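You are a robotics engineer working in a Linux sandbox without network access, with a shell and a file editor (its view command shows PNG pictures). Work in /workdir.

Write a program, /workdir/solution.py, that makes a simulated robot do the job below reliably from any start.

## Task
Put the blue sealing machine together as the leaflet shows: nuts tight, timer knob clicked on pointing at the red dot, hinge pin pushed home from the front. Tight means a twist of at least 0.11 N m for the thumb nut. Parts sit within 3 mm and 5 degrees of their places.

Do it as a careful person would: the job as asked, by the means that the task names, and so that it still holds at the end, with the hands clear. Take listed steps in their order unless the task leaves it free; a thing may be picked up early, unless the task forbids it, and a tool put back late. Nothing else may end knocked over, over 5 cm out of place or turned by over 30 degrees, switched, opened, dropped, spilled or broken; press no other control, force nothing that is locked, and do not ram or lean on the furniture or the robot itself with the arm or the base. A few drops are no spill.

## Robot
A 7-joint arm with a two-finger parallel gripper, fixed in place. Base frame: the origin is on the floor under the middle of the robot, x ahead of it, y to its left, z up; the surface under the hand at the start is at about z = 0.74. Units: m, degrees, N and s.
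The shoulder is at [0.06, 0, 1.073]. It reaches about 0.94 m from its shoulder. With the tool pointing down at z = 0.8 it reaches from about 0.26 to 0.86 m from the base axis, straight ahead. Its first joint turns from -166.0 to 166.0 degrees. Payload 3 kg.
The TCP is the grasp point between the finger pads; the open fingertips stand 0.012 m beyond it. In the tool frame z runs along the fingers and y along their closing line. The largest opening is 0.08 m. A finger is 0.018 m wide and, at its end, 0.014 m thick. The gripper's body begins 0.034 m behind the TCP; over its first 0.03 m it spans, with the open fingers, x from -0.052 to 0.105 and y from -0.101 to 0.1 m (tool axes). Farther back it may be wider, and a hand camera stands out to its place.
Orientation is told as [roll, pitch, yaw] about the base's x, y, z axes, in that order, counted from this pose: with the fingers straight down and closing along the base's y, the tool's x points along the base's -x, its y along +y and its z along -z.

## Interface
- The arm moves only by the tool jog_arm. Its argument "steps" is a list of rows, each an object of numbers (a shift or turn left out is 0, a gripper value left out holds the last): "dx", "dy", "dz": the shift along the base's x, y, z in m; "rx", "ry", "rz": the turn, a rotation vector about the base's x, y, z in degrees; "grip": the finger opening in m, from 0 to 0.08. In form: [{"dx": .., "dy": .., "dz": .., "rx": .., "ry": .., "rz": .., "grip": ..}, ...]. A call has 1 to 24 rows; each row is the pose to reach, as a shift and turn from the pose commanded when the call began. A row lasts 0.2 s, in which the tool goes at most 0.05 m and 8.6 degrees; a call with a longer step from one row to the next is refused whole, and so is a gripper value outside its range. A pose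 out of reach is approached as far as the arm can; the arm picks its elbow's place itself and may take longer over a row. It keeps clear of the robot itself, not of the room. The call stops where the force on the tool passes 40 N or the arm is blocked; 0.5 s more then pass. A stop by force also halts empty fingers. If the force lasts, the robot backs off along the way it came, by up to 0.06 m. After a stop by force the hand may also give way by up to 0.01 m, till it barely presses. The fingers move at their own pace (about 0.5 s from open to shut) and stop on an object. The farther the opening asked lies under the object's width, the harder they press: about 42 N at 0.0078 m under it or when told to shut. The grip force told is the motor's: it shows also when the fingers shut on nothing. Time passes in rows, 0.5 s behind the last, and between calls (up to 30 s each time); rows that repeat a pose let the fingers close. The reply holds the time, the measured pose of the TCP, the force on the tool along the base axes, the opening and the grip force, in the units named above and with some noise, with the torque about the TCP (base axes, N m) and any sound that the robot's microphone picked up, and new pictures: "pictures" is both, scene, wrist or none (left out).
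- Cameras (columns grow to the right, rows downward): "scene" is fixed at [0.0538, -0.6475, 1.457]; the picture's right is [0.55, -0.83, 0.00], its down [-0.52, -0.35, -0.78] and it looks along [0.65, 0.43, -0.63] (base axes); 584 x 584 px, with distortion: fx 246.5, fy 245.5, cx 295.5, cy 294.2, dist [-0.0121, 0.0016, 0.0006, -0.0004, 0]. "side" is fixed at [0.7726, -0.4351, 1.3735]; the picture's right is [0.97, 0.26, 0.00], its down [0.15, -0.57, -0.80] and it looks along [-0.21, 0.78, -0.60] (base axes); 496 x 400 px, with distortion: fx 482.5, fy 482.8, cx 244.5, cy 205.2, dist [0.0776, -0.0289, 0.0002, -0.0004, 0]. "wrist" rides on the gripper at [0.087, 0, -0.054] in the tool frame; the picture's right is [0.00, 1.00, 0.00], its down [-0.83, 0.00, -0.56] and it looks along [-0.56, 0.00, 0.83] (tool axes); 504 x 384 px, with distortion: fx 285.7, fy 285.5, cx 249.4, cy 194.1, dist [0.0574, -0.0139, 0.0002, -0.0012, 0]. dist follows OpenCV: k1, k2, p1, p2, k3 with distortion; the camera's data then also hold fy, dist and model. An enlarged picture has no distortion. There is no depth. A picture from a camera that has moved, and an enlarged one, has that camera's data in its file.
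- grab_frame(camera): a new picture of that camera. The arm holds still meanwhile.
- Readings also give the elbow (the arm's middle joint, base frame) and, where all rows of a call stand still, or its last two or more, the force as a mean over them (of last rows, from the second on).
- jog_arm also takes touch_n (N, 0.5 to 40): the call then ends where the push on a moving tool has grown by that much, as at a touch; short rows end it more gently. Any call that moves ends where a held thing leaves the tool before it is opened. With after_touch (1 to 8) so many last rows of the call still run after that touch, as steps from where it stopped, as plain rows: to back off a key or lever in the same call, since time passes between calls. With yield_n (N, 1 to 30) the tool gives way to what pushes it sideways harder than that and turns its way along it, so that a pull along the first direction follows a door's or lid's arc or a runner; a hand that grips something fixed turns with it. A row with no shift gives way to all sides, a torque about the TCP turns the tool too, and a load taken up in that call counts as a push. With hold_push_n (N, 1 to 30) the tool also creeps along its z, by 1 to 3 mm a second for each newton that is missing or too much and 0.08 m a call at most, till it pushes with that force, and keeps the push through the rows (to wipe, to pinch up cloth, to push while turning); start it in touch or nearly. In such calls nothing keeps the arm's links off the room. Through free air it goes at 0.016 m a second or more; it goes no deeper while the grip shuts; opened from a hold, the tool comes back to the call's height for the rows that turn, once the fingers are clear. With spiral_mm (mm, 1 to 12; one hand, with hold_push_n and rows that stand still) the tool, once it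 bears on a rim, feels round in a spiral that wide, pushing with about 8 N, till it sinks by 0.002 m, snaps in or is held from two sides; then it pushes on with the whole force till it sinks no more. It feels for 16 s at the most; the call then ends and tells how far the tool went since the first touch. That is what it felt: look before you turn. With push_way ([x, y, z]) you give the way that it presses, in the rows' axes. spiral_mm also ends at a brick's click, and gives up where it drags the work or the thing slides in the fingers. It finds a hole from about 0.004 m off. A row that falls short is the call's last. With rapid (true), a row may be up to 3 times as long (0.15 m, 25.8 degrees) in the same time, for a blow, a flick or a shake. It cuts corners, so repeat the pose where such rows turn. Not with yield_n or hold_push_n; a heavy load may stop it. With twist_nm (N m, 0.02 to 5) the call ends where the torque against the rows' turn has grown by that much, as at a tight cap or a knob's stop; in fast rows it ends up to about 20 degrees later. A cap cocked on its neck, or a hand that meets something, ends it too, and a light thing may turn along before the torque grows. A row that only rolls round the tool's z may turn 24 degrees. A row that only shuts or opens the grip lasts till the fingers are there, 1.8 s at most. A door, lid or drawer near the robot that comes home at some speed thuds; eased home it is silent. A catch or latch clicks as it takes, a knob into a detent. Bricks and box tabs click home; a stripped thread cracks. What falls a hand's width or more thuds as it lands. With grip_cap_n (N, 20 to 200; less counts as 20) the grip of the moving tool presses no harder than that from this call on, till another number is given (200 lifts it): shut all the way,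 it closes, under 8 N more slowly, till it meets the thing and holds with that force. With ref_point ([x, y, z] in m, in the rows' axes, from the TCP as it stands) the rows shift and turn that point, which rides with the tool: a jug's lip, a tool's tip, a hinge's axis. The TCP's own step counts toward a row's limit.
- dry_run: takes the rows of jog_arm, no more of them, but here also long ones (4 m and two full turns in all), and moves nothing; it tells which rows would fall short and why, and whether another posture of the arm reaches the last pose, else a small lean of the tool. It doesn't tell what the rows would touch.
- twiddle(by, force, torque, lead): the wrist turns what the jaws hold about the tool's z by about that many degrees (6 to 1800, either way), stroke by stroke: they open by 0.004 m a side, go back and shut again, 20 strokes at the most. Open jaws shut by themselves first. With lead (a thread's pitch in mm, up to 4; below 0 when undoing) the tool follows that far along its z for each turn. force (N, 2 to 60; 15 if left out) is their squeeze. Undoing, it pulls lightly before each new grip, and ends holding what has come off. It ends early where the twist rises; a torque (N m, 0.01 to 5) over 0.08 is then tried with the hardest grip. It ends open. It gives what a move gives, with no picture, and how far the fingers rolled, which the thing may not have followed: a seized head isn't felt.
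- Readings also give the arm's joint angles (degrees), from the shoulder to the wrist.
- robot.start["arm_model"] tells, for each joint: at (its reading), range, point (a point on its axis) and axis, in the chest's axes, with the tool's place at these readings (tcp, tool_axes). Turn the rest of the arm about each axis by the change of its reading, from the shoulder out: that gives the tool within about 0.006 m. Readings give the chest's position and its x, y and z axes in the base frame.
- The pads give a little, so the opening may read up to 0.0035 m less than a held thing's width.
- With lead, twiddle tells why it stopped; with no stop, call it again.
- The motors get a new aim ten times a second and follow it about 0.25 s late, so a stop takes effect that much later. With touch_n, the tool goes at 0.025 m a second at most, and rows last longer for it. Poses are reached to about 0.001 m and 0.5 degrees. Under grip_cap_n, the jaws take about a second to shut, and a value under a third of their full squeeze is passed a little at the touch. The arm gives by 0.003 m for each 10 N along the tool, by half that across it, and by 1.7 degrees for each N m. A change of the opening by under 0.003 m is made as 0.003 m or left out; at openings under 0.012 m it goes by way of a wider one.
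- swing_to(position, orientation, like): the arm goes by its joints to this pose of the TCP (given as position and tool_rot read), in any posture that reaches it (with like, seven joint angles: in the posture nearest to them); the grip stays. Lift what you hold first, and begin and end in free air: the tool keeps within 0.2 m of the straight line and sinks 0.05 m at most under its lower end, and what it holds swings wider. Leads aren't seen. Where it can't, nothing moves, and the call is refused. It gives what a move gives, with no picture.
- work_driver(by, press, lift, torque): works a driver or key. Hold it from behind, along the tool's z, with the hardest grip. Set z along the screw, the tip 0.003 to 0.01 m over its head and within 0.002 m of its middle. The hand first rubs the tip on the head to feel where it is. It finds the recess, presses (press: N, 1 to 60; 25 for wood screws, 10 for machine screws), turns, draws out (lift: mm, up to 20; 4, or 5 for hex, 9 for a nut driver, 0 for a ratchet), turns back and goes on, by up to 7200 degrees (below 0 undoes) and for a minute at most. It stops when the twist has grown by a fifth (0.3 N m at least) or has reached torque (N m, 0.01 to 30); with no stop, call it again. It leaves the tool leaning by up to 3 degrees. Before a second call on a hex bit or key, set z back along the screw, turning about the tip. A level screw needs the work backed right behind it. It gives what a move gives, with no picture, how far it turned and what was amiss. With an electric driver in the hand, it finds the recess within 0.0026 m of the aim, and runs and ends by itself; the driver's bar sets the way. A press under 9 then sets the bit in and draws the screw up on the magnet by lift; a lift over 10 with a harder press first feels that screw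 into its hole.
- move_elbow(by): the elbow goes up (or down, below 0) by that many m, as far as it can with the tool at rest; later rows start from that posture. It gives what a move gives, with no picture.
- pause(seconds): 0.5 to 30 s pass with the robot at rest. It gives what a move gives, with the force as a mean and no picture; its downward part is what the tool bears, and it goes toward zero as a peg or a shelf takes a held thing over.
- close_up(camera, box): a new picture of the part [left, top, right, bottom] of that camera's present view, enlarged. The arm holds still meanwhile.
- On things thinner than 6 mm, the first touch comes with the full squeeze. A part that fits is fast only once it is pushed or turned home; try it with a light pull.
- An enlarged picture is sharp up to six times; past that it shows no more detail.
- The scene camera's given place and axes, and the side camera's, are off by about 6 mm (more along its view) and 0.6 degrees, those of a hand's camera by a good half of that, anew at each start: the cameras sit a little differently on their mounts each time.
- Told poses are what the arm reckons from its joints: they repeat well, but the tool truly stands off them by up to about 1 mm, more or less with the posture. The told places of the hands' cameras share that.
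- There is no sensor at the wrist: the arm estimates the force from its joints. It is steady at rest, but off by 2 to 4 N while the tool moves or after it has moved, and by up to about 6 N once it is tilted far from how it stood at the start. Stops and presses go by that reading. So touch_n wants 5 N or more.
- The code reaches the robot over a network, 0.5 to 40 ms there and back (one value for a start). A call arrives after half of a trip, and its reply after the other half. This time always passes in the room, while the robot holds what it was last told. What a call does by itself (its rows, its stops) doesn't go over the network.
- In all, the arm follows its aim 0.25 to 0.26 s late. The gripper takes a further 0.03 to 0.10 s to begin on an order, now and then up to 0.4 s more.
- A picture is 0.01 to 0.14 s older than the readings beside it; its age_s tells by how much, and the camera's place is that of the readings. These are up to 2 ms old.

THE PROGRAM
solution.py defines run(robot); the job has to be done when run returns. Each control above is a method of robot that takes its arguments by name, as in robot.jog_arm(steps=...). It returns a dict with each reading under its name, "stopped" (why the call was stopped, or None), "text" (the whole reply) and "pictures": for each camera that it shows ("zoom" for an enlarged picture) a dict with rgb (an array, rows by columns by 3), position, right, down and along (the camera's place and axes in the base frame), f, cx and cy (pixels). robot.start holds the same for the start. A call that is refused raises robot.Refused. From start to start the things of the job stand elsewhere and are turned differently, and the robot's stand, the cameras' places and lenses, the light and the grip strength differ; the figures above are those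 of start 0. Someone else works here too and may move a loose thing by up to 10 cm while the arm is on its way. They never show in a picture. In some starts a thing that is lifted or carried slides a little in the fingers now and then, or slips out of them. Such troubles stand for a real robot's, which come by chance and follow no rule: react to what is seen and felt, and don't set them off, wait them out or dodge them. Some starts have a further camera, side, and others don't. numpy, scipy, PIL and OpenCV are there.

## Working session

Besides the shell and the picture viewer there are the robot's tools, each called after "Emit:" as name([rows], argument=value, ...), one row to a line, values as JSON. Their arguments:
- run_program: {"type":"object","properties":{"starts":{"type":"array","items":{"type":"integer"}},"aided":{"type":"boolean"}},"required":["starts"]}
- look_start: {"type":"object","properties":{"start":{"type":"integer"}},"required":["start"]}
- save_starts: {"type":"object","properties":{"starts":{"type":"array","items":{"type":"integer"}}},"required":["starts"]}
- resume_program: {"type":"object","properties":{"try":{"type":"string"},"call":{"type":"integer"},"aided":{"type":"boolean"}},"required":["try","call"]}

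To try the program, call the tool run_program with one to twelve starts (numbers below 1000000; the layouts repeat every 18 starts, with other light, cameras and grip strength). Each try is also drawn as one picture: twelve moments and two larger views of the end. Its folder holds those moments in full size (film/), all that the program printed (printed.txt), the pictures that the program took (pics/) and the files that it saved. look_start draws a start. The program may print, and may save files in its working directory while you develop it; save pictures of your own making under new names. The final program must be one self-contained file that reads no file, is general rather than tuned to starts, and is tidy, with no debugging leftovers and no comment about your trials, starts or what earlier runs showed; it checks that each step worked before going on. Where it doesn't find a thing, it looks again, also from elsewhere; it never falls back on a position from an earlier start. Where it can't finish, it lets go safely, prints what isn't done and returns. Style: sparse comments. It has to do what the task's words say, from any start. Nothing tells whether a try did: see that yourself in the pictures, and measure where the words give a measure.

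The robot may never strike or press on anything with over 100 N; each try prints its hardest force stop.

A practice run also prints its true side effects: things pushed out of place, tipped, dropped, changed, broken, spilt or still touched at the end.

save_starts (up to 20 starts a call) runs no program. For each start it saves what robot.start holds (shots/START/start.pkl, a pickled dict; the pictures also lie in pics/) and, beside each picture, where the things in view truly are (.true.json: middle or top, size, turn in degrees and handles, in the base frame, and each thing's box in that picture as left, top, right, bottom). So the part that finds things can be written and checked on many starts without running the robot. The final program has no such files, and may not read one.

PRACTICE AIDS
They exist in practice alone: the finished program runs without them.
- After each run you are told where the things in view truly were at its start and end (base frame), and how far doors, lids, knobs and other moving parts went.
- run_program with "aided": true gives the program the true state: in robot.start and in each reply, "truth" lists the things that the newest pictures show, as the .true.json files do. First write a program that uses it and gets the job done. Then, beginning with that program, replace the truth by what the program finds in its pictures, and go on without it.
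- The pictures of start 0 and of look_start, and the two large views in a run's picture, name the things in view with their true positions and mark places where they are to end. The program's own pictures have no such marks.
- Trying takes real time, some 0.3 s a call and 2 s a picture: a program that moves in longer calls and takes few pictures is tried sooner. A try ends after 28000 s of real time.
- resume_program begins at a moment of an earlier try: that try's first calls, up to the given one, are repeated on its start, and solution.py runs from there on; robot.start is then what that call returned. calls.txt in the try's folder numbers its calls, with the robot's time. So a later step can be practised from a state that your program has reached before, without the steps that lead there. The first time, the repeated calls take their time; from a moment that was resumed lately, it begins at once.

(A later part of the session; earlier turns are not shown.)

View /workdir/pics/m.png

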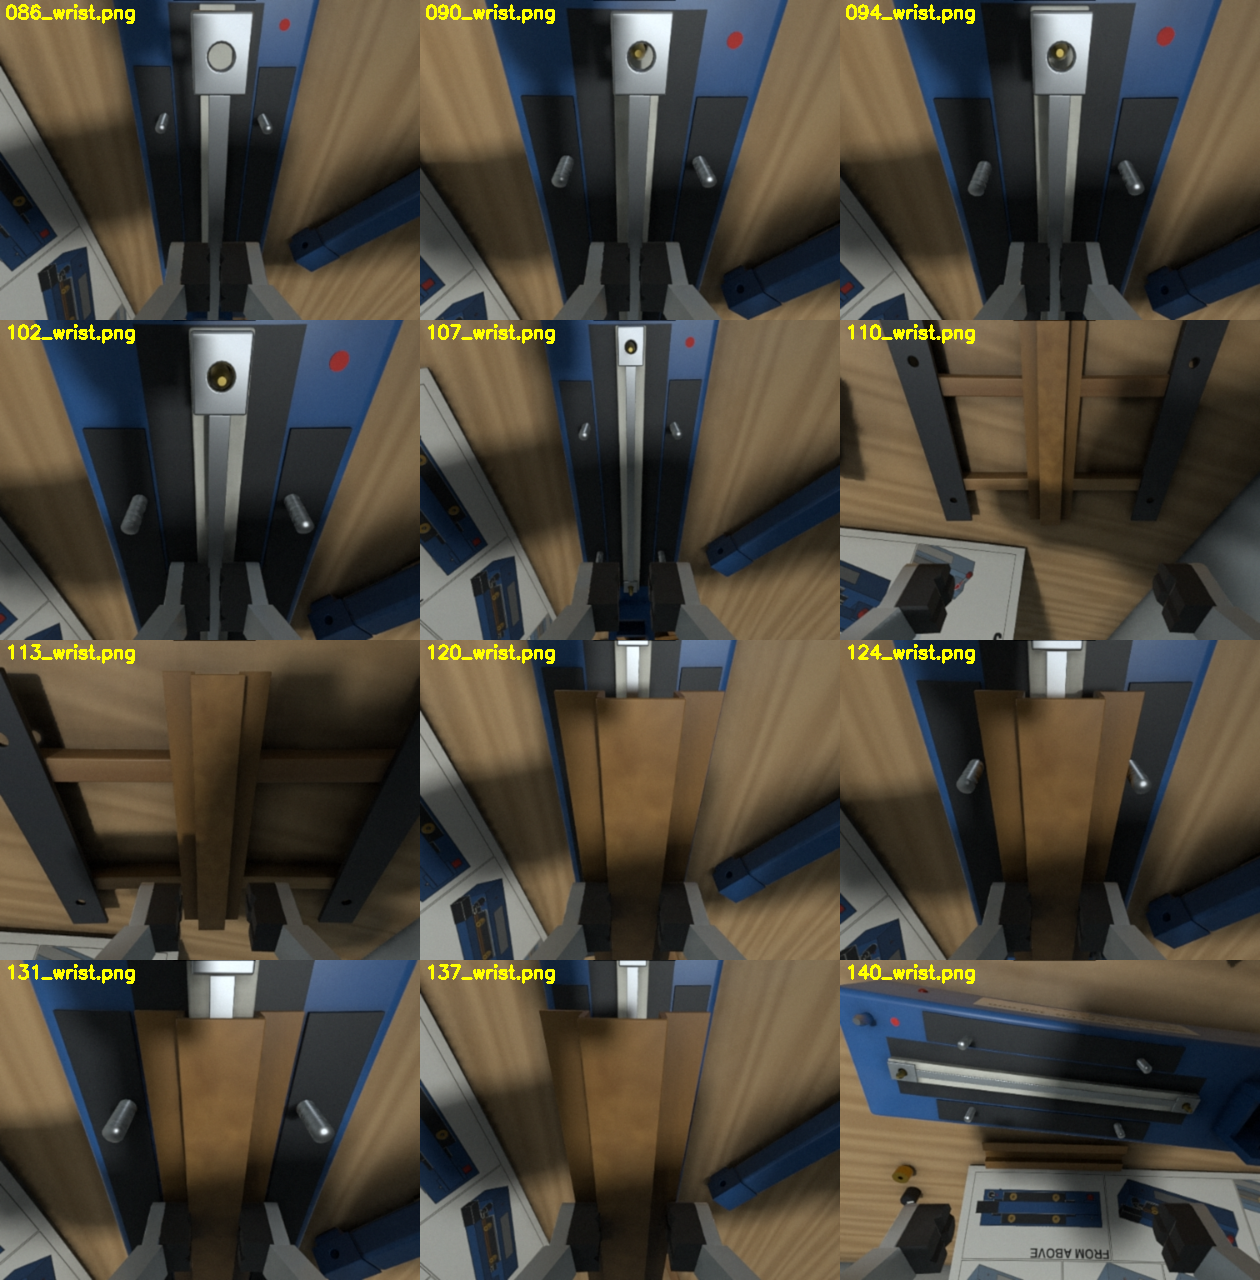

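```bash
cd /workdir && cat dev/lg.sh; for d in runs/04[2345]_*; do f=$(ls $d/log*.txt 2>/dev/null | head -1); [ -n "$f" ] && grep -h "take wire cover" $f | sed "s|^|${d#runs/} |" | sed 's/hold.*err/err/' | cut -c1-150; done | head -50
```

```text
#!/bin/bash
grep '^\[' /workdir/runs/$1_start$2/log.txt | grep -v '\]    \|STEP\|press <\|lined' | cut -c1-${3:-150}
042_start88 [95 t140] take wire cover err <0.2 -0.0 0.2|r0.1 p0.0 y0.0> 17.70 38.60 slack 17.84
042_start88 [125 t207] take wire cover err <0.4 -0.4 -0.2|r0.0 p0.2 y0.2> 37.70 39.20 slack 179.00
043_start88 [95 t139] take wire cover err <0.1 -0.2 -0.6|r0.2 p-0.1 y-0.1> 17.70 38.70 slack 17.78
043_start88 [125 t204] take wire cover err <0.3 -0.2 -0.8|r-0.0 p-0.2 y0.2> 37.70 39.20 slack 157.02
043_start88 [178 t335] take wire cover err <-0.6 -0.2 -0.4|r0.1 p-0.2 y-0.1> 37.70 38.70 slack 166.59
043_start88 [197 t375] take wire cover err <0.1 -0.1 -0.1|r0.1 p0.1 y-0.0> 17.10 38.60 slack 247.34
044_start100 [82 t119] take wire cover err <0.1 0.1 -0.3|r0.1 p0.2 y0.1> 17.90 32.00 slack 34.39
044_start101 [82 t121] take wire cover err <-0.4 0.2 -0.9|r-0.0 p-0.1 y-0.0> 17.50 34.60 slack 21.71
044_start102 [149 t257] take wire cover err <-0.2 0.2 0.2|r-0.1 p0.1 y0.0> 17.60 41.90 slack 14.33
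044_start103 [84 t120] take wire cover err <0.3 -0.0 0.2|r0.1 p0.0 y0.1> 17.50 29.30 slack 63.50
044_start104 [82 t120] take wire cover err <-0.1 0.4 -0.7|r-0.1 p-0.2 y-0.3> 17.90 26.10 slack 7.42
044_start105 [82 t122] take wire cover err <-0.1 0.2 -0.4|r0.2 p-0.1 y0.0> 17.70 24.70 slack 13.69
044_start106 [94 t142] take wire cover err <-0.4 -0.1 -0.5|r0.0 p0.1 y0.3> 17.80 25.00 slack 19.07
044_start107 [82 t116] take wire cover err <-0.1 -0.1 -0.2|r0.1 p-0.1 y-0.0> 17.40 42.80 slack 63.92
044_start107 [129 t156] take wire cover err <0.2 0.3 0.3|r-0.1 p0.0 y-0.1> 17.40 43.00 slack 290.19
044_start108 [80 t117] take wire cover err <-0.5 -0.2 0.2|r-0.0 p-0.0 y-0.1> 17.50 26.20 slack 16.26
044_start109 [86 t131] take wire cover err <-0.2 -0.5 0.1|r0.2 p0.2 y0.1> 17.40 44.50 slack 29.07
044_start110 [82 t121] take wire cover err <0.0 0.1 0.4|r0.2 p0.1 y0.2> 17.40 26.20 slack 76.78
044_start111 [86 t130] take wire cover err <0.2 -0.0 -0.5|r-0.1 p0.1 y-0.0> 17.50 37.20 slack 53.10
045_start112 [80 t114] take wire cover err <-0.1 -0.1 0.2|r-0.1 p0.1 y0.0> 17.50 30.60 slack 61.29
045_start113 [93 t151] take wire cover err <-0.3 0.2 0.1|r-0.0 p-0.0 y-0.1> 17.40 41.10 slack 29.05
045_start114 [122 t244] take wire cover err <-0.3 -0.6 0.2|r-0.0 p-0.2 y-0.3> 17.70 29.20 slack 53.95
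045_start115 [87 t127] take wire cover err <0.1 -0.1 0.4|r0.2 p0.1 y-0.0> 17.40 32.90 slack 67.41
045_start116 [82 t118] take wire cover err <0.7 0.1 0.0|r0.2 p0.1 y-0.1> 17.40 33.80 slack 10.70
045_start117 [168 t326] take wire cover err <0.3 -0.1 0.1|r-0.2 p0.0 y0.0> 18.00 23.90 slack 83.35
045_start120 [94 t159] take wire cover err <-0.0 0.1 0.1|r-0.0 p-0.2 y0.1> 17.30 38.40 slack 13.79
045_start121 [82 t117] take wire cover err <0.2 -0.4 -0.3|r-0.0 p0.0 y0.1> 17.40 39.80 slack 63.40
045_start124 [98 t142] take wire cover err <-0.1 -0.0 -0.2|r0.0 p-0.2 y-0.0> 17.80 31.70 slack 17.40
045_start125 [130 t201] take wire cover err <-0.2 0.5 0.2|r-0.2 p0.1 y0.1> 17.40 26.60 slack 61.57
045_start127 [88 t124] take wire cover err <0.1 0.0 -0.2|r0.1 p-0.2 y0.1> 17.80 24.10 slack 31.24
045_start129 [102 t186] take wire cover err <0.0 -0.5 -0.2|r-0.0 p-0.0 y-0.1> 17.20 41.00 slack 54.41
```

```bash
cd /workdir && sed -n '76,100p' runs/063_start302/calls.txt | tr '\n' ';'; echo; sed -n '88,122p' runs/063_start310/calls.txt | tr '\n' ';'; cat > solution.py <<'E'
def run(robot):
    def say(t,r): print(t,r.get('t'),r['position'],r['wrist_force'],r['torque'],r['grip_width'],r['finger_force'],r['stopped'])
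    def pic(): robot.close_up(camera='wrist',box=[150,230,350,382])
    r=robot.pause(seconds=0.5); say('start',r); g=r['grip_width']; pic()
    say('open8',robot.jog_arm(steps=[{'grip':g+0.008}])); pic()
    say('wait',robot.pause(seconds=1)); 
    say('up4',robot.jog_arm(steps=[{'dz':0.004}])); pic()
    say('up20',robot.jog_arm(steps=[{'dz':0.016}])); pic()
    say('open16',robot.jog_arm(steps=[{'grip':g+0.016}])); pic()
    say('wait',robot.pause(seconds=3)); pic()
E
```

```text
76 106.6 s grab_frame;77 108.7 s jog_arm;78 108.7 s grab_frame;79 108.8 s close_up;80 109.9 s jog_arm;81 111.5 s jog_arm;82 112.4 s jog_arm;83 116.9 s jog_arm;84 116.9 s grab_frame;85 116.9 s close_up;86 117.0 s close_up;87 118.5 s jog_arm;88 118.5 s grab_frame;89 118.6 s close_up;90 118.6 s close_up;91 119.8 s jog_arm;92 121.4 s jog_arm;93 121.4 s grab_frame;94 121.4 s close_up;95 121.4 s close_up;96 122.5 s jog_arm;97 124.0 s jog_arm;98 124.0 s grab_frame;99 124.0 s close_up;100 127.9 s jog_arm;
88 139.7 s jog_arm;89 141.3 s jog_arm;90 141.3 s grab_frame;91 141.3 s close_up;92 145.3 s jog_arm;93 145.3 s grab_frame;94 147.3 s jog_arm;95 147.3 s grab_frame;96 147.4 s close_up;97 148.4 s jog_arm;98 150.2 s jog_arm;99 151.1 s jog_arm;100 155.5 s jog_arm;101 155.5 s grab_frame;102 155.5 s close_up;103 155.6 s close_up;104 157.1 s jog_arm;105 157.1 s grab_frame;106 157.2 s close_up;107 157.2 s close_up;108 158.5 s jog_arm;109 159.4 s jog_arm;110 160.3 s jog_arm;111 162.1 s jog_arm;112 162.1 s grab_frame;113 162.2 s close_up;114 162.2 s close_up;115 163.3 s jog_arm;116 164.8 s jog_arm;117 164.9 s grab_frame;118 164.9 s close_up;119 169.1 s jog_arm;120 169.1 s grab_frame;121 169.1 s close_up;122 172.9 s jog_arm;
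```

Emit:
resume_program(try="063_start302", call=95)

```text
start 302: the program ran to its end; ended at 131 s after 13 calls; force stops 0; side effects: none; picture: runs/064_start302/film.png
truly, at the start (base frame, m): sealer base middle [0.778, 0.097, 0.788], turned -102.0 degrees; insulating bar middle [0.756, 0.437, 0.754], turned -1.0 degrees; heating wire middle [0.754, 0.346, 0.753], turned -1.0 degrees; wire cover middle [0.755, 0.391, 0.756], turned -1.0 degrees; clamp plate middle [0.757, 0.48, 0.753], turned -1.0 degrees; clamp plate middle [0.753, 0.305, 0.753], turned -1.0 degrees; pressing arm middle [0.603, 0.093, 0.755], turned -66.0 degrees; hinge pin middle [0.68, -0.217, 0.767], turned -88.0 degrees; thumb nut middle [0.625, -0.098, 0.747], turned 63.0 degrees; thumb nut middle [0.572, -0.129, 0.747], turned 108.0 degrees; thumb nut middle [0.682, -0.144, 0.747], turned 105.0 degrees; thumb nut middle [0.724, -0.113, 0.747], turned 126.0 degrees; timer knob middle [0.813, -0.093, 0.748], turned -65.0 degrees
truly, at the end (base frame, m): sealer base middle [0.778, 0.097, 0.788], turned -102.0 degrees; insulating bar middle [0.773, 0.077, 0.8], turned 78.0 degrees; heating wire middle [0.773, 0.077, 0.804], turned 78.0 degrees; wire cover middle [0.773, 0.077, 0.802], turned 78.0 degrees; clamp plate middle [0.757, 0.48, 0.753], turned -1.0 degrees; clamp plate middle [0.753, 0.305, 0.753], turned -1.0 degrees; pressing arm middle [0.603, 0.093, 0.755], turned -66.0 degrees; hinge pin middle [0.68, -0.217, 0.767], turned -88.0 degrees; thumb nut middle [0.625, -0.098, 0.747], turned 63.0 degrees; thumb nut middle [0.572, -0.129, 0.747], turned 108.0 degrees; thumb nut middle [0.682, -0.144, 0.747], turned 105.0 degrees; thumb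 nut middle [0.724, -0.113, 0.747], turned 126.0 degrees; timer knob middle [0.813, -0.093, 0.748], turned -65.0 degrees; sealer leaflet middle [0.968, 0.092, 0.873], turned -90.0 degrees; pin block middle [0.68, -0.217, 0.761], turned -88.0 degrees; parts rest middle [0.755, 0.392, 0.746], turned -91.0 degrees
start 122.4 [0.7726, 0.0703, 0.813] [-1.3, 1.1, 0.2] [-0.03, -0.14, -0.04] 0.0173 36.3 None
open8 123.4 [0.7726, 0.0703, 0.813] [-0.3, 0.5, 0.3] [0.01, -0.11, -0.09] 0.0253 0.1 None
wait 124.9 [0.7726, 0.0703, 0.813] [-0.4, 0.4, 0.4] [0.03, -0.12, -0.1] 0.0253 0.1 None
up4 125.6 [0.7728, 0.0704, 0.8166] [0.3, 2.1, 1.0] [-0.18, -0.07, -0.07] 0.0253 0.1 None
up20 126.3 [0.7728, 0.0702, 0.8323] [-0.5, 1.3, -0.5] [-0.15, -0.32, 0.04] 0.0253 0.0 None
open16 127.1 [0.773, 0.0703, 0.8326] [-0.8, 1.5, -0.6] [-0.17, -0.33, 0.1] 0.0333 0.2 None
wait 130.6 [0.773, 0.0702, 0.8326] [-0.8, 1.5, -0.8] [-0.19, -0.34, 0.11] 0.0333 0.0 None
```

```bash
cd /workdir && cat > solution.py <<'E'
def run(robot):
    def say(t,r): print(t,r.get('t'),r['position'],r['wrist_force'],r['torque'],r['grip_width'],r['finger_force'],r['stopped'])
    def pic(): robot.close_up(camera='wrist',box=[150,230,350,382])
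    say('start',robot.start); pic()
    say('wait',robot.pause(seconds=1)); pic()
    say('wait',robot.pause(seconds=5)); pic()
E
```

```text
(no output)
```

Emit:
resume_program(try="063_start302", call=97)

```text
start 302: the program ran to its end; ended at 131 s after 5 calls; force stops 0; side effects: none; picture: runs/065_start302/film.png
truly, at the start (base frame, m): sealer base middle [0.778, 0.097, 0.788], turned -102.0 degrees; insulating bar middle [0.756, 0.437, 0.754], turned -1.0 degrees; heating wire middle [0.754, 0.346, 0.753], turned -1.0 degrees; wire cover middle [0.755, 0.391, 0.756], turned -1.0 degrees; clamp plate middle [0.757, 0.48, 0.753], turned -1.0 degrees; clamp plate middle [0.753, 0.305, 0.753], turned -1.0 degrees; pressing arm middle [0.603, 0.093, 0.755], turned -66.0 degrees; hinge pin middle [0.68, -0.217, 0.767], turned -88.0 degrees; thumb nut middle [0.625, -0.098, 0.747], turned 63.0 degrees; thumb nut middle [0.572, -0.129, 0.747], turned 108.0 degrees; thumb nut middle [0.682, -0.144, 0.747], turned 105.0 degrees; thumb nut middle [0.724, -0.113, 0.747], turned 126.0 degrees; timer knob middle [0.813, -0.093, 0.748], turned -65.0 degrees
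truly, at the end (base frame, m): sealer base middle [0.778, 0.097, 0.788], turned -102.0 degrees; insulating bar middle [0.774, 0.077, 0.8], turned 78.0 degrees; heating wire middle [0.774, 0.077, 0.804], turned 78.0 degrees; wire cover middle [0.776, 0.077, 0.806], turned 78.0 degrees; clamp plate middle [0.757, 0.48, 0.753], turned -1.0 degrees; clamp plate middle [0.753, 0.305, 0.753], turned -1.0 degrees; pressing arm middle [0.603, 0.093, 0.755], turned -66.0 degrees; hinge pin middle [0.68, -0.217, 0.767], turned -88.0 degrees; thumb nut middle [0.625, -0.098, 0.747], turned 63.0 degrees; thumb nut middle [0.572, -0.129, 0.747], turned 108.0 degrees; thumb nut middle [0.682, -0.144, 0.747], turned 105.0 degrees; thumb nut middle [0.724, -0.113, 0.747], turned 126.0 degrees; timer knob middle [0.813, -0.093, 0.748], turned -65.0 degrees; sealer leaflet middle [0.968, 0.092, 0.873], turned -90.0 degrees; pin block middle [0.68, -0.217, 0.761], turned -88.0 degrees; parts rest middle [0.755, 0.392, 0.746], turned -91.0 degrees
start 124.0 [0.7724, 0.0704, 0.8831] [-1.5, 2.4, -0.7] [-0.24, -0.35, 0.02] 0.025 0.1 None
wait 125.5 [0.7724, 0.0703, 0.8829] [-1.5, 2.4, -0.7] [-0.25, -0.35, 0.02] 0.025 0.1 None
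wait 131.0 [0.7724, 0.0703, 0.883] [-1.6, 2.4, -0.6] [-0.24, -0.35, 0.03] 0.0253 0.1 None
```

```bash
cd /workdir && cat > /tmp/zz.py <<'E'
import cv2,numpy as np,glob,sys
ims=[]
for a in sys.argv[1:]:
    r,n=a.split(':')
    fs=sorted(glob.glob(f'runs/{r}/pics/*_zoom.png'),key=lambda p:int(p.split('/')[-1].split('_')[0]))[-int(n):]
    for f in fs:
        im=cv2.resize(cv2.imread(f),(420,320)); im=np.uint8(255*(im/255.)**.55); cv2.putText(im,r[:3]+' '+f.split('/')[-1],(5,18),0,0.6,(0,255,255),2); ims.append(im)
ims+=[0*ims[0]]*(-len(ims)%3)
cv2.imwrite('pics/m.png',np.vstack([np.hstack(ims[i:i+3]) for i in range(0,len(ims),3)]))
E
python /tmp/zz.py 064_start302:6 065_start302:3
```

```text
(no output)
```

View /workdir/pics/m.png

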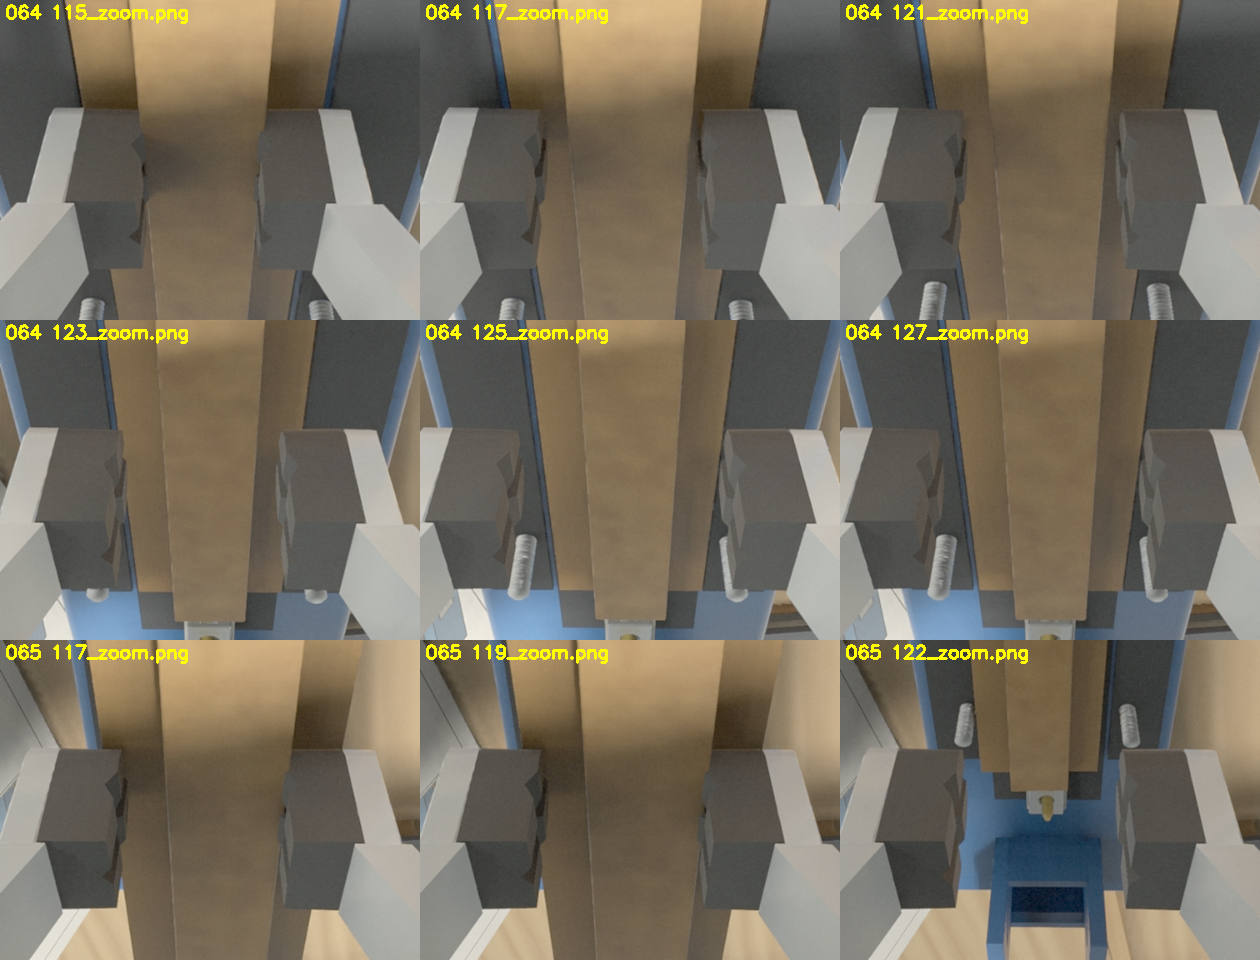

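```bash
cd /workdir && cat > solution.py <<'E'
def run(robot):
    def say(t,r): print(t,r.get('t'),r['position'],r['wrist_force'],r['torque'],r['grip_width'],r['finger_force'],r['stopped'])
    def pic(): robot.close_up(camera='wrist',box=[150,230,350,382])
    say('start',robot.start); print(robot.start['text']); pic(); robot.close_up(camera='wrist',box=[120,0,380,198])
    say('up4',robot.jog_arm(steps=[{'dz':0.004}])); pic(); robot.close_up(camera='wrist',box=[120,0,380,198])
    say('up20',robot.jog_arm(steps=[{'dz':0.016}])); pic(); robot.close_up(camera='wrist',box=[120,0,380,198])
E
```

```text
(no output)
```

Emit:
resume_program(try="063_start302", call=96)

```text
start 302: the program ran to its end; ended at 124 s after 8 calls; force stops 0; side effects: spare cover is still touched; picture: runs/066_start302/film.png
truly, at the start (base frame, m): sealer base middle [0.778, 0.097, 0.788], turned -102.0 degrees; insulating bar middle [0.756, 0.437, 0.754], turned -1.0 degrees; heating wire middle [0.754, 0.346, 0.753], turned -1.0 degrees; wire cover middle [0.755, 0.391, 0.756], turned -1.0 degrees; clamp plate middle [0.757, 0.48, 0.753], turned -1.0 degrees; clamp plate middle [0.753, 0.305, 0.753], turned -1.0 degrees; pressing arm middle [0.603, 0.093, 0.755], turned -66.0 degrees; hinge pin middle [0.68, -0.217, 0.767], turned -88.0 degrees; thumb nut middle [0.625, -0.098, 0.747], turned 63.0 degrees; thumb nut middle [0.572, -0.129, 0.747], turned 108.0 degrees; thumb nut middle [0.682, -0.144, 0.747], turned 105.0 degrees; thumb nut middle [0.724, -0.113, 0.747], turned 126.0 degrees; timer knob middle [0.813, -0.093, 0.748], turned -65.0 degrees
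truly, at the end (base frame, m): sealer base middle [0.778, 0.097, 0.788], turned -102.0 degrees; insulating bar middle [0.774, 0.077, 0.8], turned 78.0 degrees; heating wire middle [0.774, 0.077, 0.804], turned 79.0 degrees; wire cover middle [0.77, 0.078, 0.823], turned 78.0 degrees; clamp plate middle [0.757, 0.48, 0.753], turned -1.0 degrees; clamp plate middle [0.753, 0.305, 0.753], turned -1.0 degrees; pressing arm middle [0.603, 0.093, 0.755], turned -66.0 degrees; hinge pin middle [0.68, -0.217, 0.767], turned -88.0 degrees; thumb nut middle [0.625, -0.098, 0.747], turned 63.0 degrees; thumb nut middle [0.572, -0.129, 0.747], turned 108.0 degrees; thumb nut middle [0.682, -0.144, 0.747], turned 105.0 degrees; thumb nut middle [0.724, -0.113, 0.747], turned 126.0 degrees; timer knob middle [0.813, -0.093, 0.748], turned -65.0 degrees; sealer leaflet middle [0.968, 0.092, 0.873], turned -90.0 degrees; pin block middle [0.68, -0.217, 0.761], turned -88.0 degrees; parts rest middle [0.755, 0.392, 0.746], turned -91.0 degrees
start 122.5 [0.7741, 0.07, 0.8141] [2.8, 1.8, 1.3] [-0.12, -0.14, -0.07] 0.0242 0.1 None
t: 122.5
position: [0.7741, 0.07, 0.8141]
tool_rot: [-0.5, 0.2, 78.2]
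wrist_force: [2.8, 1.8, 1.3]
mean force: [1.8, 1.63, 0.96]
torque: [-0.12, -0.14, -0.07]
grip_width: 0.0242
finger_force: 0.1
joint angles: [20.8, 50.3, -19.1, 84.2, 19.2, 48.3, -82.7]
elbow: [0.343, 0.0789, 1.215]
joints allow a turn about the tool's z of: [220.0, -160.0]
chest position: [0.0001, 0.0001, 1.073]
chest axes: [[1.0, 0.0, -0.0001], [0.0, 1.0, 0.0], [0.0001, 0.0, 1.0]]
up4 123.2 [0.7738, 0.0702, 0.8167] [1.8, 1.2, -0.4] [-0.09, -0.16, -0.1] 0.0246 0.0 None
up20 124.0 [0.7724, 0.0708, 0.8327] [-0.5, 1.5, -0.4] [-0.09, -0.16, -0.04] 0.025 0.1 None
```

```bash
cd /workdir && python /tmp/zz.py $(ls runs | tail -1):6
```

```text
(no output)
```

View /workdir/pics/m.png

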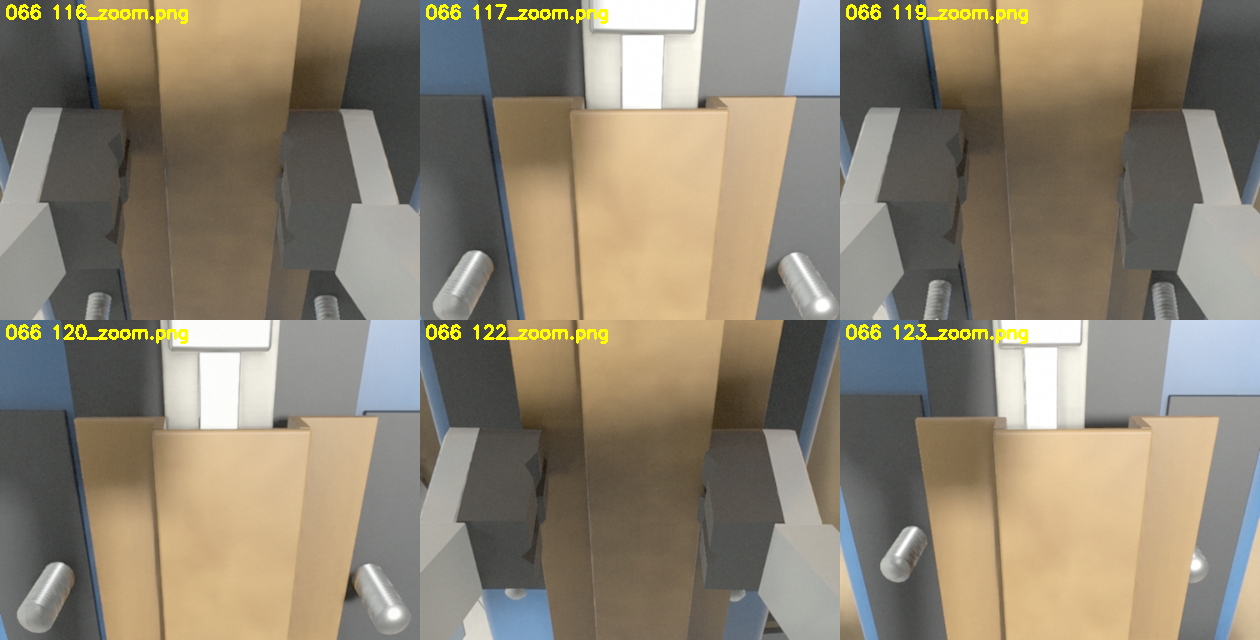

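```bash
cd /workdir && cat > /tmp/head.py <<'E'
def run(robot):
    def say(t,r): print(t,r.get('t'),r['position'],r['wrist_force'],r['grip_width'],r['finger_force'],r['stopped'])
    def grip(g): say('grip%g'%g,robot.jog_arm(steps=[{'grip':g/1000}]))
    def up(z): say('up%g'%z,robot.jog_arm(steps=[{'dz':z/1000}]))
    say('start',robot.start) if 'grip_width' in robot.start else 0
E
(cat /tmp/head.py; echo "    grip(32); grip(38); up(20)") > solution.py
```

```text
(no output)
```

Emit:
resume_program(try="063_start302", call=96)

```text
start 302: the program ran to its end; ended at 125 s after 3 calls; force stops 0; side effects: none; picture: runs/067_start302/film.png
truly, at the start (base frame, m): sealer base middle [0.778, 0.097, 0.788], turned -102.0 degrees; insulating bar middle [0.756, 0.437, 0.754], turned -1.0 degrees; heating wire middle [0.754, 0.346, 0.753], turned -1.0 degrees; wire cover middle [0.755, 0.391, 0.756], turned -1.0 degrees; clamp plate middle [0.757, 0.48, 0.753], turned -1.0 degrees; clamp plate middle [0.753, 0.305, 0.753], turned -1.0 degrees; pressing arm middle [0.603, 0.093, 0.755], turned -66.0 degrees; hinge pin middle [0.68, -0.217, 0.767], turned -88.0 degrees; thumb nut middle [0.625, -0.098, 0.747], turned 63.0 degrees; thumb nut middle [0.572, -0.129, 0.747], turned 108.0 degrees; thumb nut middle [0.682, -0.144, 0.747], turned 105.0 degrees; thumb nut middle [0.724, -0.113, 0.747], turned 126.0 degrees; timer knob middle [0.813, -0.093, 0.748], turned -65.0 degrees
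truly, at the end (base frame, m): sealer base middle [0.778, 0.097, 0.788], turned -102.0 degrees; insulating bar middle [0.773, 0.077, 0.8], turned 78.0 degrees; heating wire middle [0.773, 0.077, 0.804], turned 78.0 degrees; wire cover middle [0.773, 0.077, 0.802], turned 78.0 degrees; clamp plate middle [0.757, 0.48, 0.753], turned -1.0 degrees; clamp plate middle [0.753, 0.305, 0.753], turned -1.0 degrees; pressing arm middle [0.603, 0.093, 0.755], turned -66.0 degrees; hinge pin middle [0.68, -0.217, 0.767], turned -88.0 degrees; thumb nut middle [0.625, -0.098, 0.747], turned 63.0 degrees; thumb nut middle [0.572, -0.129, 0.747], turned 108.0 degrees; thumb nut middle [0.682, -0.144, 0.747], turned 105.0 degrees; thumb nut middle [0.724, -0.113, 0.747], turned 126.0 degrees; timer knob middle [0.813, -0.093, 0.748], turned -65.0 degrees; sealer leaflet middle [0.968, 0.092, 0.873], turned -90.0 degrees; pin block middle [0.68, -0.217, 0.761], turned -88.0 degrees; parts rest middle [0.755, 0.392, 0.746], turned -91.0 degrees
start 122.5 [0.7741, 0.07, 0.8141] [2.8, 1.8, 1.3] 0.0242 0.1 None
grip32 123.2 [0.7734, 0.0707, 0.8131] [-0.4, 2.2, 1.0] 0.0322 0.1 None
grip38 123.9 [0.7734, 0.0707, 0.8131] [-0.4, 2.2, 1.0] 0.0381 0.1 None
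up20 124.6 [0.7728, 0.0704, 0.8324] [0.5, 1.0, 0.7] 0.0381 0.1 None
```

```bash
cd /workdir && (cat /tmp/head.py; echo "    grip(16); grip(25.3)
    for k in range(10): grip(0); grip(25.3)
    up(20)") > solution.py
```

```text
(no output)
```

Emit:
resume_program(try="063_start302", call=96)

```text
start 302: the program ran to its end; ended at 144 s after 23 calls; force stops 0; side effects: none; picture: runs/068_start302/film.png
truly, at the start (base frame, m): sealer base middle [0.778, 0.097, 0.788], turned -102.0 degrees; insulating bar middle [0.756, 0.437, 0.754], turned -1.0 degrees; heating wire middle [0.754, 0.346, 0.753], turned -1.0 degrees; wire cover middle [0.755, 0.391, 0.756], turned -1.0 degrees; clamp plate middle [0.757, 0.48, 0.753], turned -1.0 degrees; clamp plate middle [0.753, 0.305, 0.753], turned -1.0 degrees; pressing arm middle [0.603, 0.093, 0.755], turned -66.0 degrees; hinge pin middle [0.68, -0.217, 0.767], turned -88.0 degrees; thumb nut middle [0.625, -0.098, 0.747], turned 63.0 degrees; thumb nut middle [0.572, -0.129, 0.747], turned 108.0 degrees; thumb nut middle [0.682, -0.144, 0.747], turned 105.0 degrees; thumb nut middle [0.724, -0.113, 0.747], turned 126.0 degrees; timer knob middle [0.813, -0.093, 0.748], turned -65.0 degrees
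truly, at the end (base frame, m): sealer base middle [0.778, 0.097, 0.788], turned -102.0 degrees; insulating bar middle [0.774, 0.077, 0.8], turned 78.0 degrees; heating wire middle [0.774, 0.077, 0.804], turned 78.0 degrees; wire cover middle [0.775, 0.078, 0.802], turned 78.0 degrees; clamp plate middle [0.757, 0.48, 0.753], turned -1.0 degrees; clamp plate middle [0.753, 0.305, 0.753], turned -1.0 degrees; pressing arm middle [0.603, 0.093, 0.755], turned -66.0 degrees; hinge pin middle [0.68, -0.217, 0.767], turned -88.0 degrees; thumb nut middle [0.625, -0.098, 0.747], turned 63.0 degrees; thumb nut middle [0.572, -0.129, 0.747], turned 108.0 degrees; thumb nut middle [0.682, -0.144, 0.747], turned 105.0 degrees; thumb nut middle [0.724, -0.113, 0.747], turned 126.0 degrees; timer knob middle [0.813, -0.093, 0.748], turned -65.0 degrees; sealer leaflet middle [0.968, 0.092, 0.873], turned -90.0 degrees; pin block middle [0.68, -0.217, 0.761], turned -88.0 degrees; parts rest middle [0.755, 0.392, 0.746], turned -91.0 degrees
start 122.5 [0.7741, 0.07, 0.8141] [2.8, 1.8, 1.3] 0.0242 0.1 None
grip16 123.2 [0.7736, 0.0706, 0.814] [-0.6, 3.0, 2.9] 0.0181 11.1 None
grip25.3 124.1 [0.7732, 0.0701, 0.8129] [-0.4, 2.6, 0.6] 0.0251 0.0 None
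grip0 125.0 [0.7731, 0.0701, 0.8129] [-1.1, 2.4, 0.5] 0.0174 36.1 None
grip25.3 126.2 [0.7731, 0.0701, 0.8128] [-0.7, 1.8, 0.4] 0.0254 0.1 None
grip0 127.1 [0.773, 0.0701, 0.8128] [-0.6, 1.8, 0.4] 0.0173 36.1 None
grip25.3 128.3 [0.7746, 0.0699, 0.8139] [3.3, 0.5, 1.1] 0.0251 0.1 None
grip0 129.2 [0.773, 0.0711, 0.8131] [1.5, 2.7, 1.7] 0.0176 36.0 None
grip25.3 130.1 [0.773, 0.071, 0.813] [1.0, 1.8, 1.2] 0.0256 0.0 None
grip0 131.0 [0.773, 0.071, 0.8131] [0.7, 1.8, 1.3] 0.0174 36.3 None
grip25.3 131.9 [0.773, 0.071, 0.813] [0.3, 1.8, 0.3] 0.0254 0.0 None
grip0 132.8 [0.773, 0.071, 0.813] [0.9, 1.6, 0.7] 0.0174 35.7 None
grip25.3 133.8 [0.7729, 0.071, 0.8129] [0.7, 0.9, 0.9] 0.0254 0.0 None
grip0 134.7 [0.773, 0.071, 0.8129] [0.7, 0.9, 1.0] 0.0174 35.6 None
grip25.3 135.6 [0.773, 0.071, 0.8128] [0.7, 1.0, 0.9] 0.0254 0.1 None
grip0 136.5 [0.773, 0.0709, 0.8128] [0.8, 0.8, 1.0] 0.0173 36.1 None
grip25.3 137.4 [0.7742, 0.0704, 0.8138] [4.7, 1.3, 1.6] 0.024 0.0 None
grip0 138.3 [0.7732, 0.0702, 0.8138] [1.9, 0.3, 2.3] 0.0173 35.7 None
grip25.3 139.2 [0.7708, 0.0708, 0.8141] [-8.0, 1.4, 4.0] 0.0242 0.1 None
grip0 140.1 [0.7729, 0.0705, 0.8124] [0.3, 0.4, 1.4] 0.0178 35.5 None
grip25.3 141.0 [0.7729, 0.0705, 0.8124] [0.2, 0.3, 1.4] 0.0258 0.1 None
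grip0 141.9 [0.7729, 0.0705, 0.8124] [0.3, 0.5, 1.6] 0.0174 35.7 None
grip25.3 142.9 [0.7729, 0.0705, 0.8123] [0.3, 0.3, 0.9] 0.0254 0.1 None
up20 143.6 [0.7724, 0.0703, 0.8328] [-1.1, 1.5, -0.5] 0.0254 0.0 None
```

```bash
cd /workdir && cat > solution.py <<'E'
import numpy as np
def run(robot):
    def grip(g): return robot.jog_arm(steps=[{'grip':g/1000}])
    for seq in ((0,25.3),(0,16,25.3),(13,25.3),(0,31.3),(0,16,31.3)):
        out=[]
        for k in range(20):
            for g in seq[:-1]: a=grip(g)
            b=grip(seq[-1]); d=1000*np.linalg.norm(np.subtract(a['position'],b['position'])); s=seq[-1]-1000*b['grip_width']
            if d>0.7 or s>0.5: out.append('%.1f/%.1f/%.0fN'%(d,s,np.linalg.norm(np.subtract(a['wrist_force'],b['wrist_force']))))
        print(seq,a['grip_width'],a['finger_force'],out)
    robot.jog_arm(steps=[{'dz':0.02}])
E
```

```text
(no output)
```

Emit:
resume_program(try="063_start302", call=96)

```text
start 302: the program ran to its end; ended at 354 s after 241 calls; force stops 0; side effects: none; picture: runs/069_start302/film.png
truly, at the start (base frame, m): sealer base middle [0.778, 0.097, 0.788], turned -102.0 degrees; insulating bar middle [0.756, 0.437, 0.754], turned -1.0 degrees; heating wire middle [0.754, 0.346, 0.753], turned -1.0 degrees; wire cover middle [0.755, 0.391, 0.756], turned -1.0 degrees; clamp plate middle [0.757, 0.48, 0.753], turned -1.0 degrees; clamp plate middle [0.753, 0.305, 0.753], turned -1.0 degrees; pressing arm middle [0.603, 0.093, 0.755], turned -66.0 degrees; hinge pin middle [0.68, -0.217, 0.767], turned -88.0 degrees; thumb nut middle [0.625, -0.098, 0.747], turned 63.0 degrees; thumb nut middle [0.572, -0.129, 0.747], turned 108.0 degrees; thumb nut middle [0.682, -0.144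, 0.747], turned 105.0 degrees; thumb nut middle [0.724, -0.113, 0.747], turned 126.0 degrees; timer knob middle [0.813, -0.093, 0.748], turned -65.0 degrees
truly, at the end (base frame, m): sealer base middle [0.778, 0.097, 0.788], turned -101.0 degrees; insulating bar middle [0.774, 0.077, 0.8], turned 79.0 degrees; heating wire middle [0.774, 0.077, 0.804], turned 78.0 degrees; wire cover middle [0.775, 0.077, 0.802], turned 78.0 degrees; clamp plate middle [0.757, 0.48, 0.753], turned -1.0 degrees; clamp plate middle [0.753, 0.305, 0.753], turned -1.0 degrees; pressing arm middle [0.603, 0.093, 0.755], turned -66.0 degrees; hinge pin middle [0.68, -0.217, 0.767], turned -88.0 degrees; thumb nut middle [0.625, -0.098, 0.747], turned 63.0 degrees; thumb nut middle [0.572, -0.129, 0.747], turned 108.0 degrees; thumb nut middle [0.682, -0.144, 0.747], turned 105.0 degrees; thumb nut middle [0.724, -0.113, 0.747], turned 126.0 degrees; timer knob middle [0.813, -0.093, 0.748], turned -65.0 degrees; sealer leaflet middle [0.968, 0.092, 0.873], turned -90.0 degrees; pin block middle [0.68, -0.217, 0.761], turned -88.0 degrees; parts rest middle [0.755, 0.392, 0.746], turned -91.0 degrees
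(0, 25.3) 0.0176 36.4 ['1.1/-0.1/3N', '2.6/1.0/8N', '2.3/0.8/9N']
(0, 16, 25.3) 0.0176 8.5 ['2.3/0.7/6N', '1.8/1.5/6N']
(13, 25.3) 0.0178 28.7 ['2.2/1.5/7N']
(0, 31.3) 0.0178 36.0 []
(0, 16, 31.3) 0.0181 12.4 []
```

Emit:
resume_program(try="063_start310", call=115)

```text
start 310: the program ran to its end; ended at 403 s after 241 calls; force stops 0; side effects: none; picture: runs/070_start310/film.png
truly, at the start (base frame, m): sealer base middle [0.709, 0.1, 0.788], turned -91.0 degrees; insulating bar middle [0.667, 0.455, 0.754], turned 16.0 degrees; heating wire middle [0.692, 0.368, 0.753], turned 16.0 degrees; wire cover middle [0.679, 0.411, 0.756], turned 16.0 degrees; clamp plate middle [0.656, 0.497, 0.753], turned 16.0 degrees; clamp plate middle [0.703, 0.328, 0.753], turned 16.0 degrees; pressing arm middle [0.513, 0.088, 0.755], turned -131.0 degrees; hinge pin middle [0.593, -0.178, 0.767], turned -69.0 degrees; thumb nut middle [0.628, -0.109, 0.747], turned 96.0 degrees; thumb nut middle [0.575, -0.119, 0.747], turned 93.0 degrees; thumb nut middle [0.866, -0.073, 0.747], turned 99.0 degrees; thumb nut middle [0.756, -0.139, 0.747], turned 92.0 degrees; timer knob middle [0.907, -0.072, 0.748], turned -72.0 degrees; pin block middle [0.594, -0.179, 0.761], turned -69.0 degrees
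truly, at the end (base frame, m): sealer base middle [0.709, 0.1, 0.788], turned -91.0 degrees; insulating bar middle [0.709, 0.08, 0.8], turned 89.0 degrees; heating wire middle [0.709, 0.079, 0.804], turned -91.0 degrees; wire cover middle [0.708, 0.08, 0.802], turned 90.0 degrees; clamp plate middle [0.656, 0.497, 0.753], turned 16.0 degrees; clamp plate middle [0.703, 0.328, 0.753], turned 16.0 degrees; pressing arm middle [0.513, 0.088, 0.755], turned -131.0 degrees; hinge pin middle [0.593, -0.178, 0.767], turned -69.0 degrees; thumb nut middle [0.628, -0.109, 0.747], turned 96.0 degrees; thumb nut middle [0.575, -0.119, 0.747], turned 93.0 degrees; thumb nut middle [0.866, -0.073, 0.747], turned 99.0 degrees; thumb nut middle [0.756, -0.139, 0.747], turned 92.0 degrees; timer knob middle [0.907, -0.072, 0.748], turned -72.0 degrees; sealer leaflet middle [0.926, 0.219, 0.873], turned -85.0 degrees; pin block middle [0.594, -0.179, 0.761], turned -69.0 degrees; parts rest middle [0.679, 0.412, 0.746], turned -74.0 degrees
(0, 25.3) 0.0175 43.5 ['2.0/0.5/5N', '0.9/-0.2/1N', '1.6/0.5/6N']
(0, 16, 25.3) 0.018 11.3 []
(13, 25.3) 0.0177 25.5 []
(0, 31.3) 0.0175 42.7 []
(0, 16, 31.3) 0.018 11.4 []
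```

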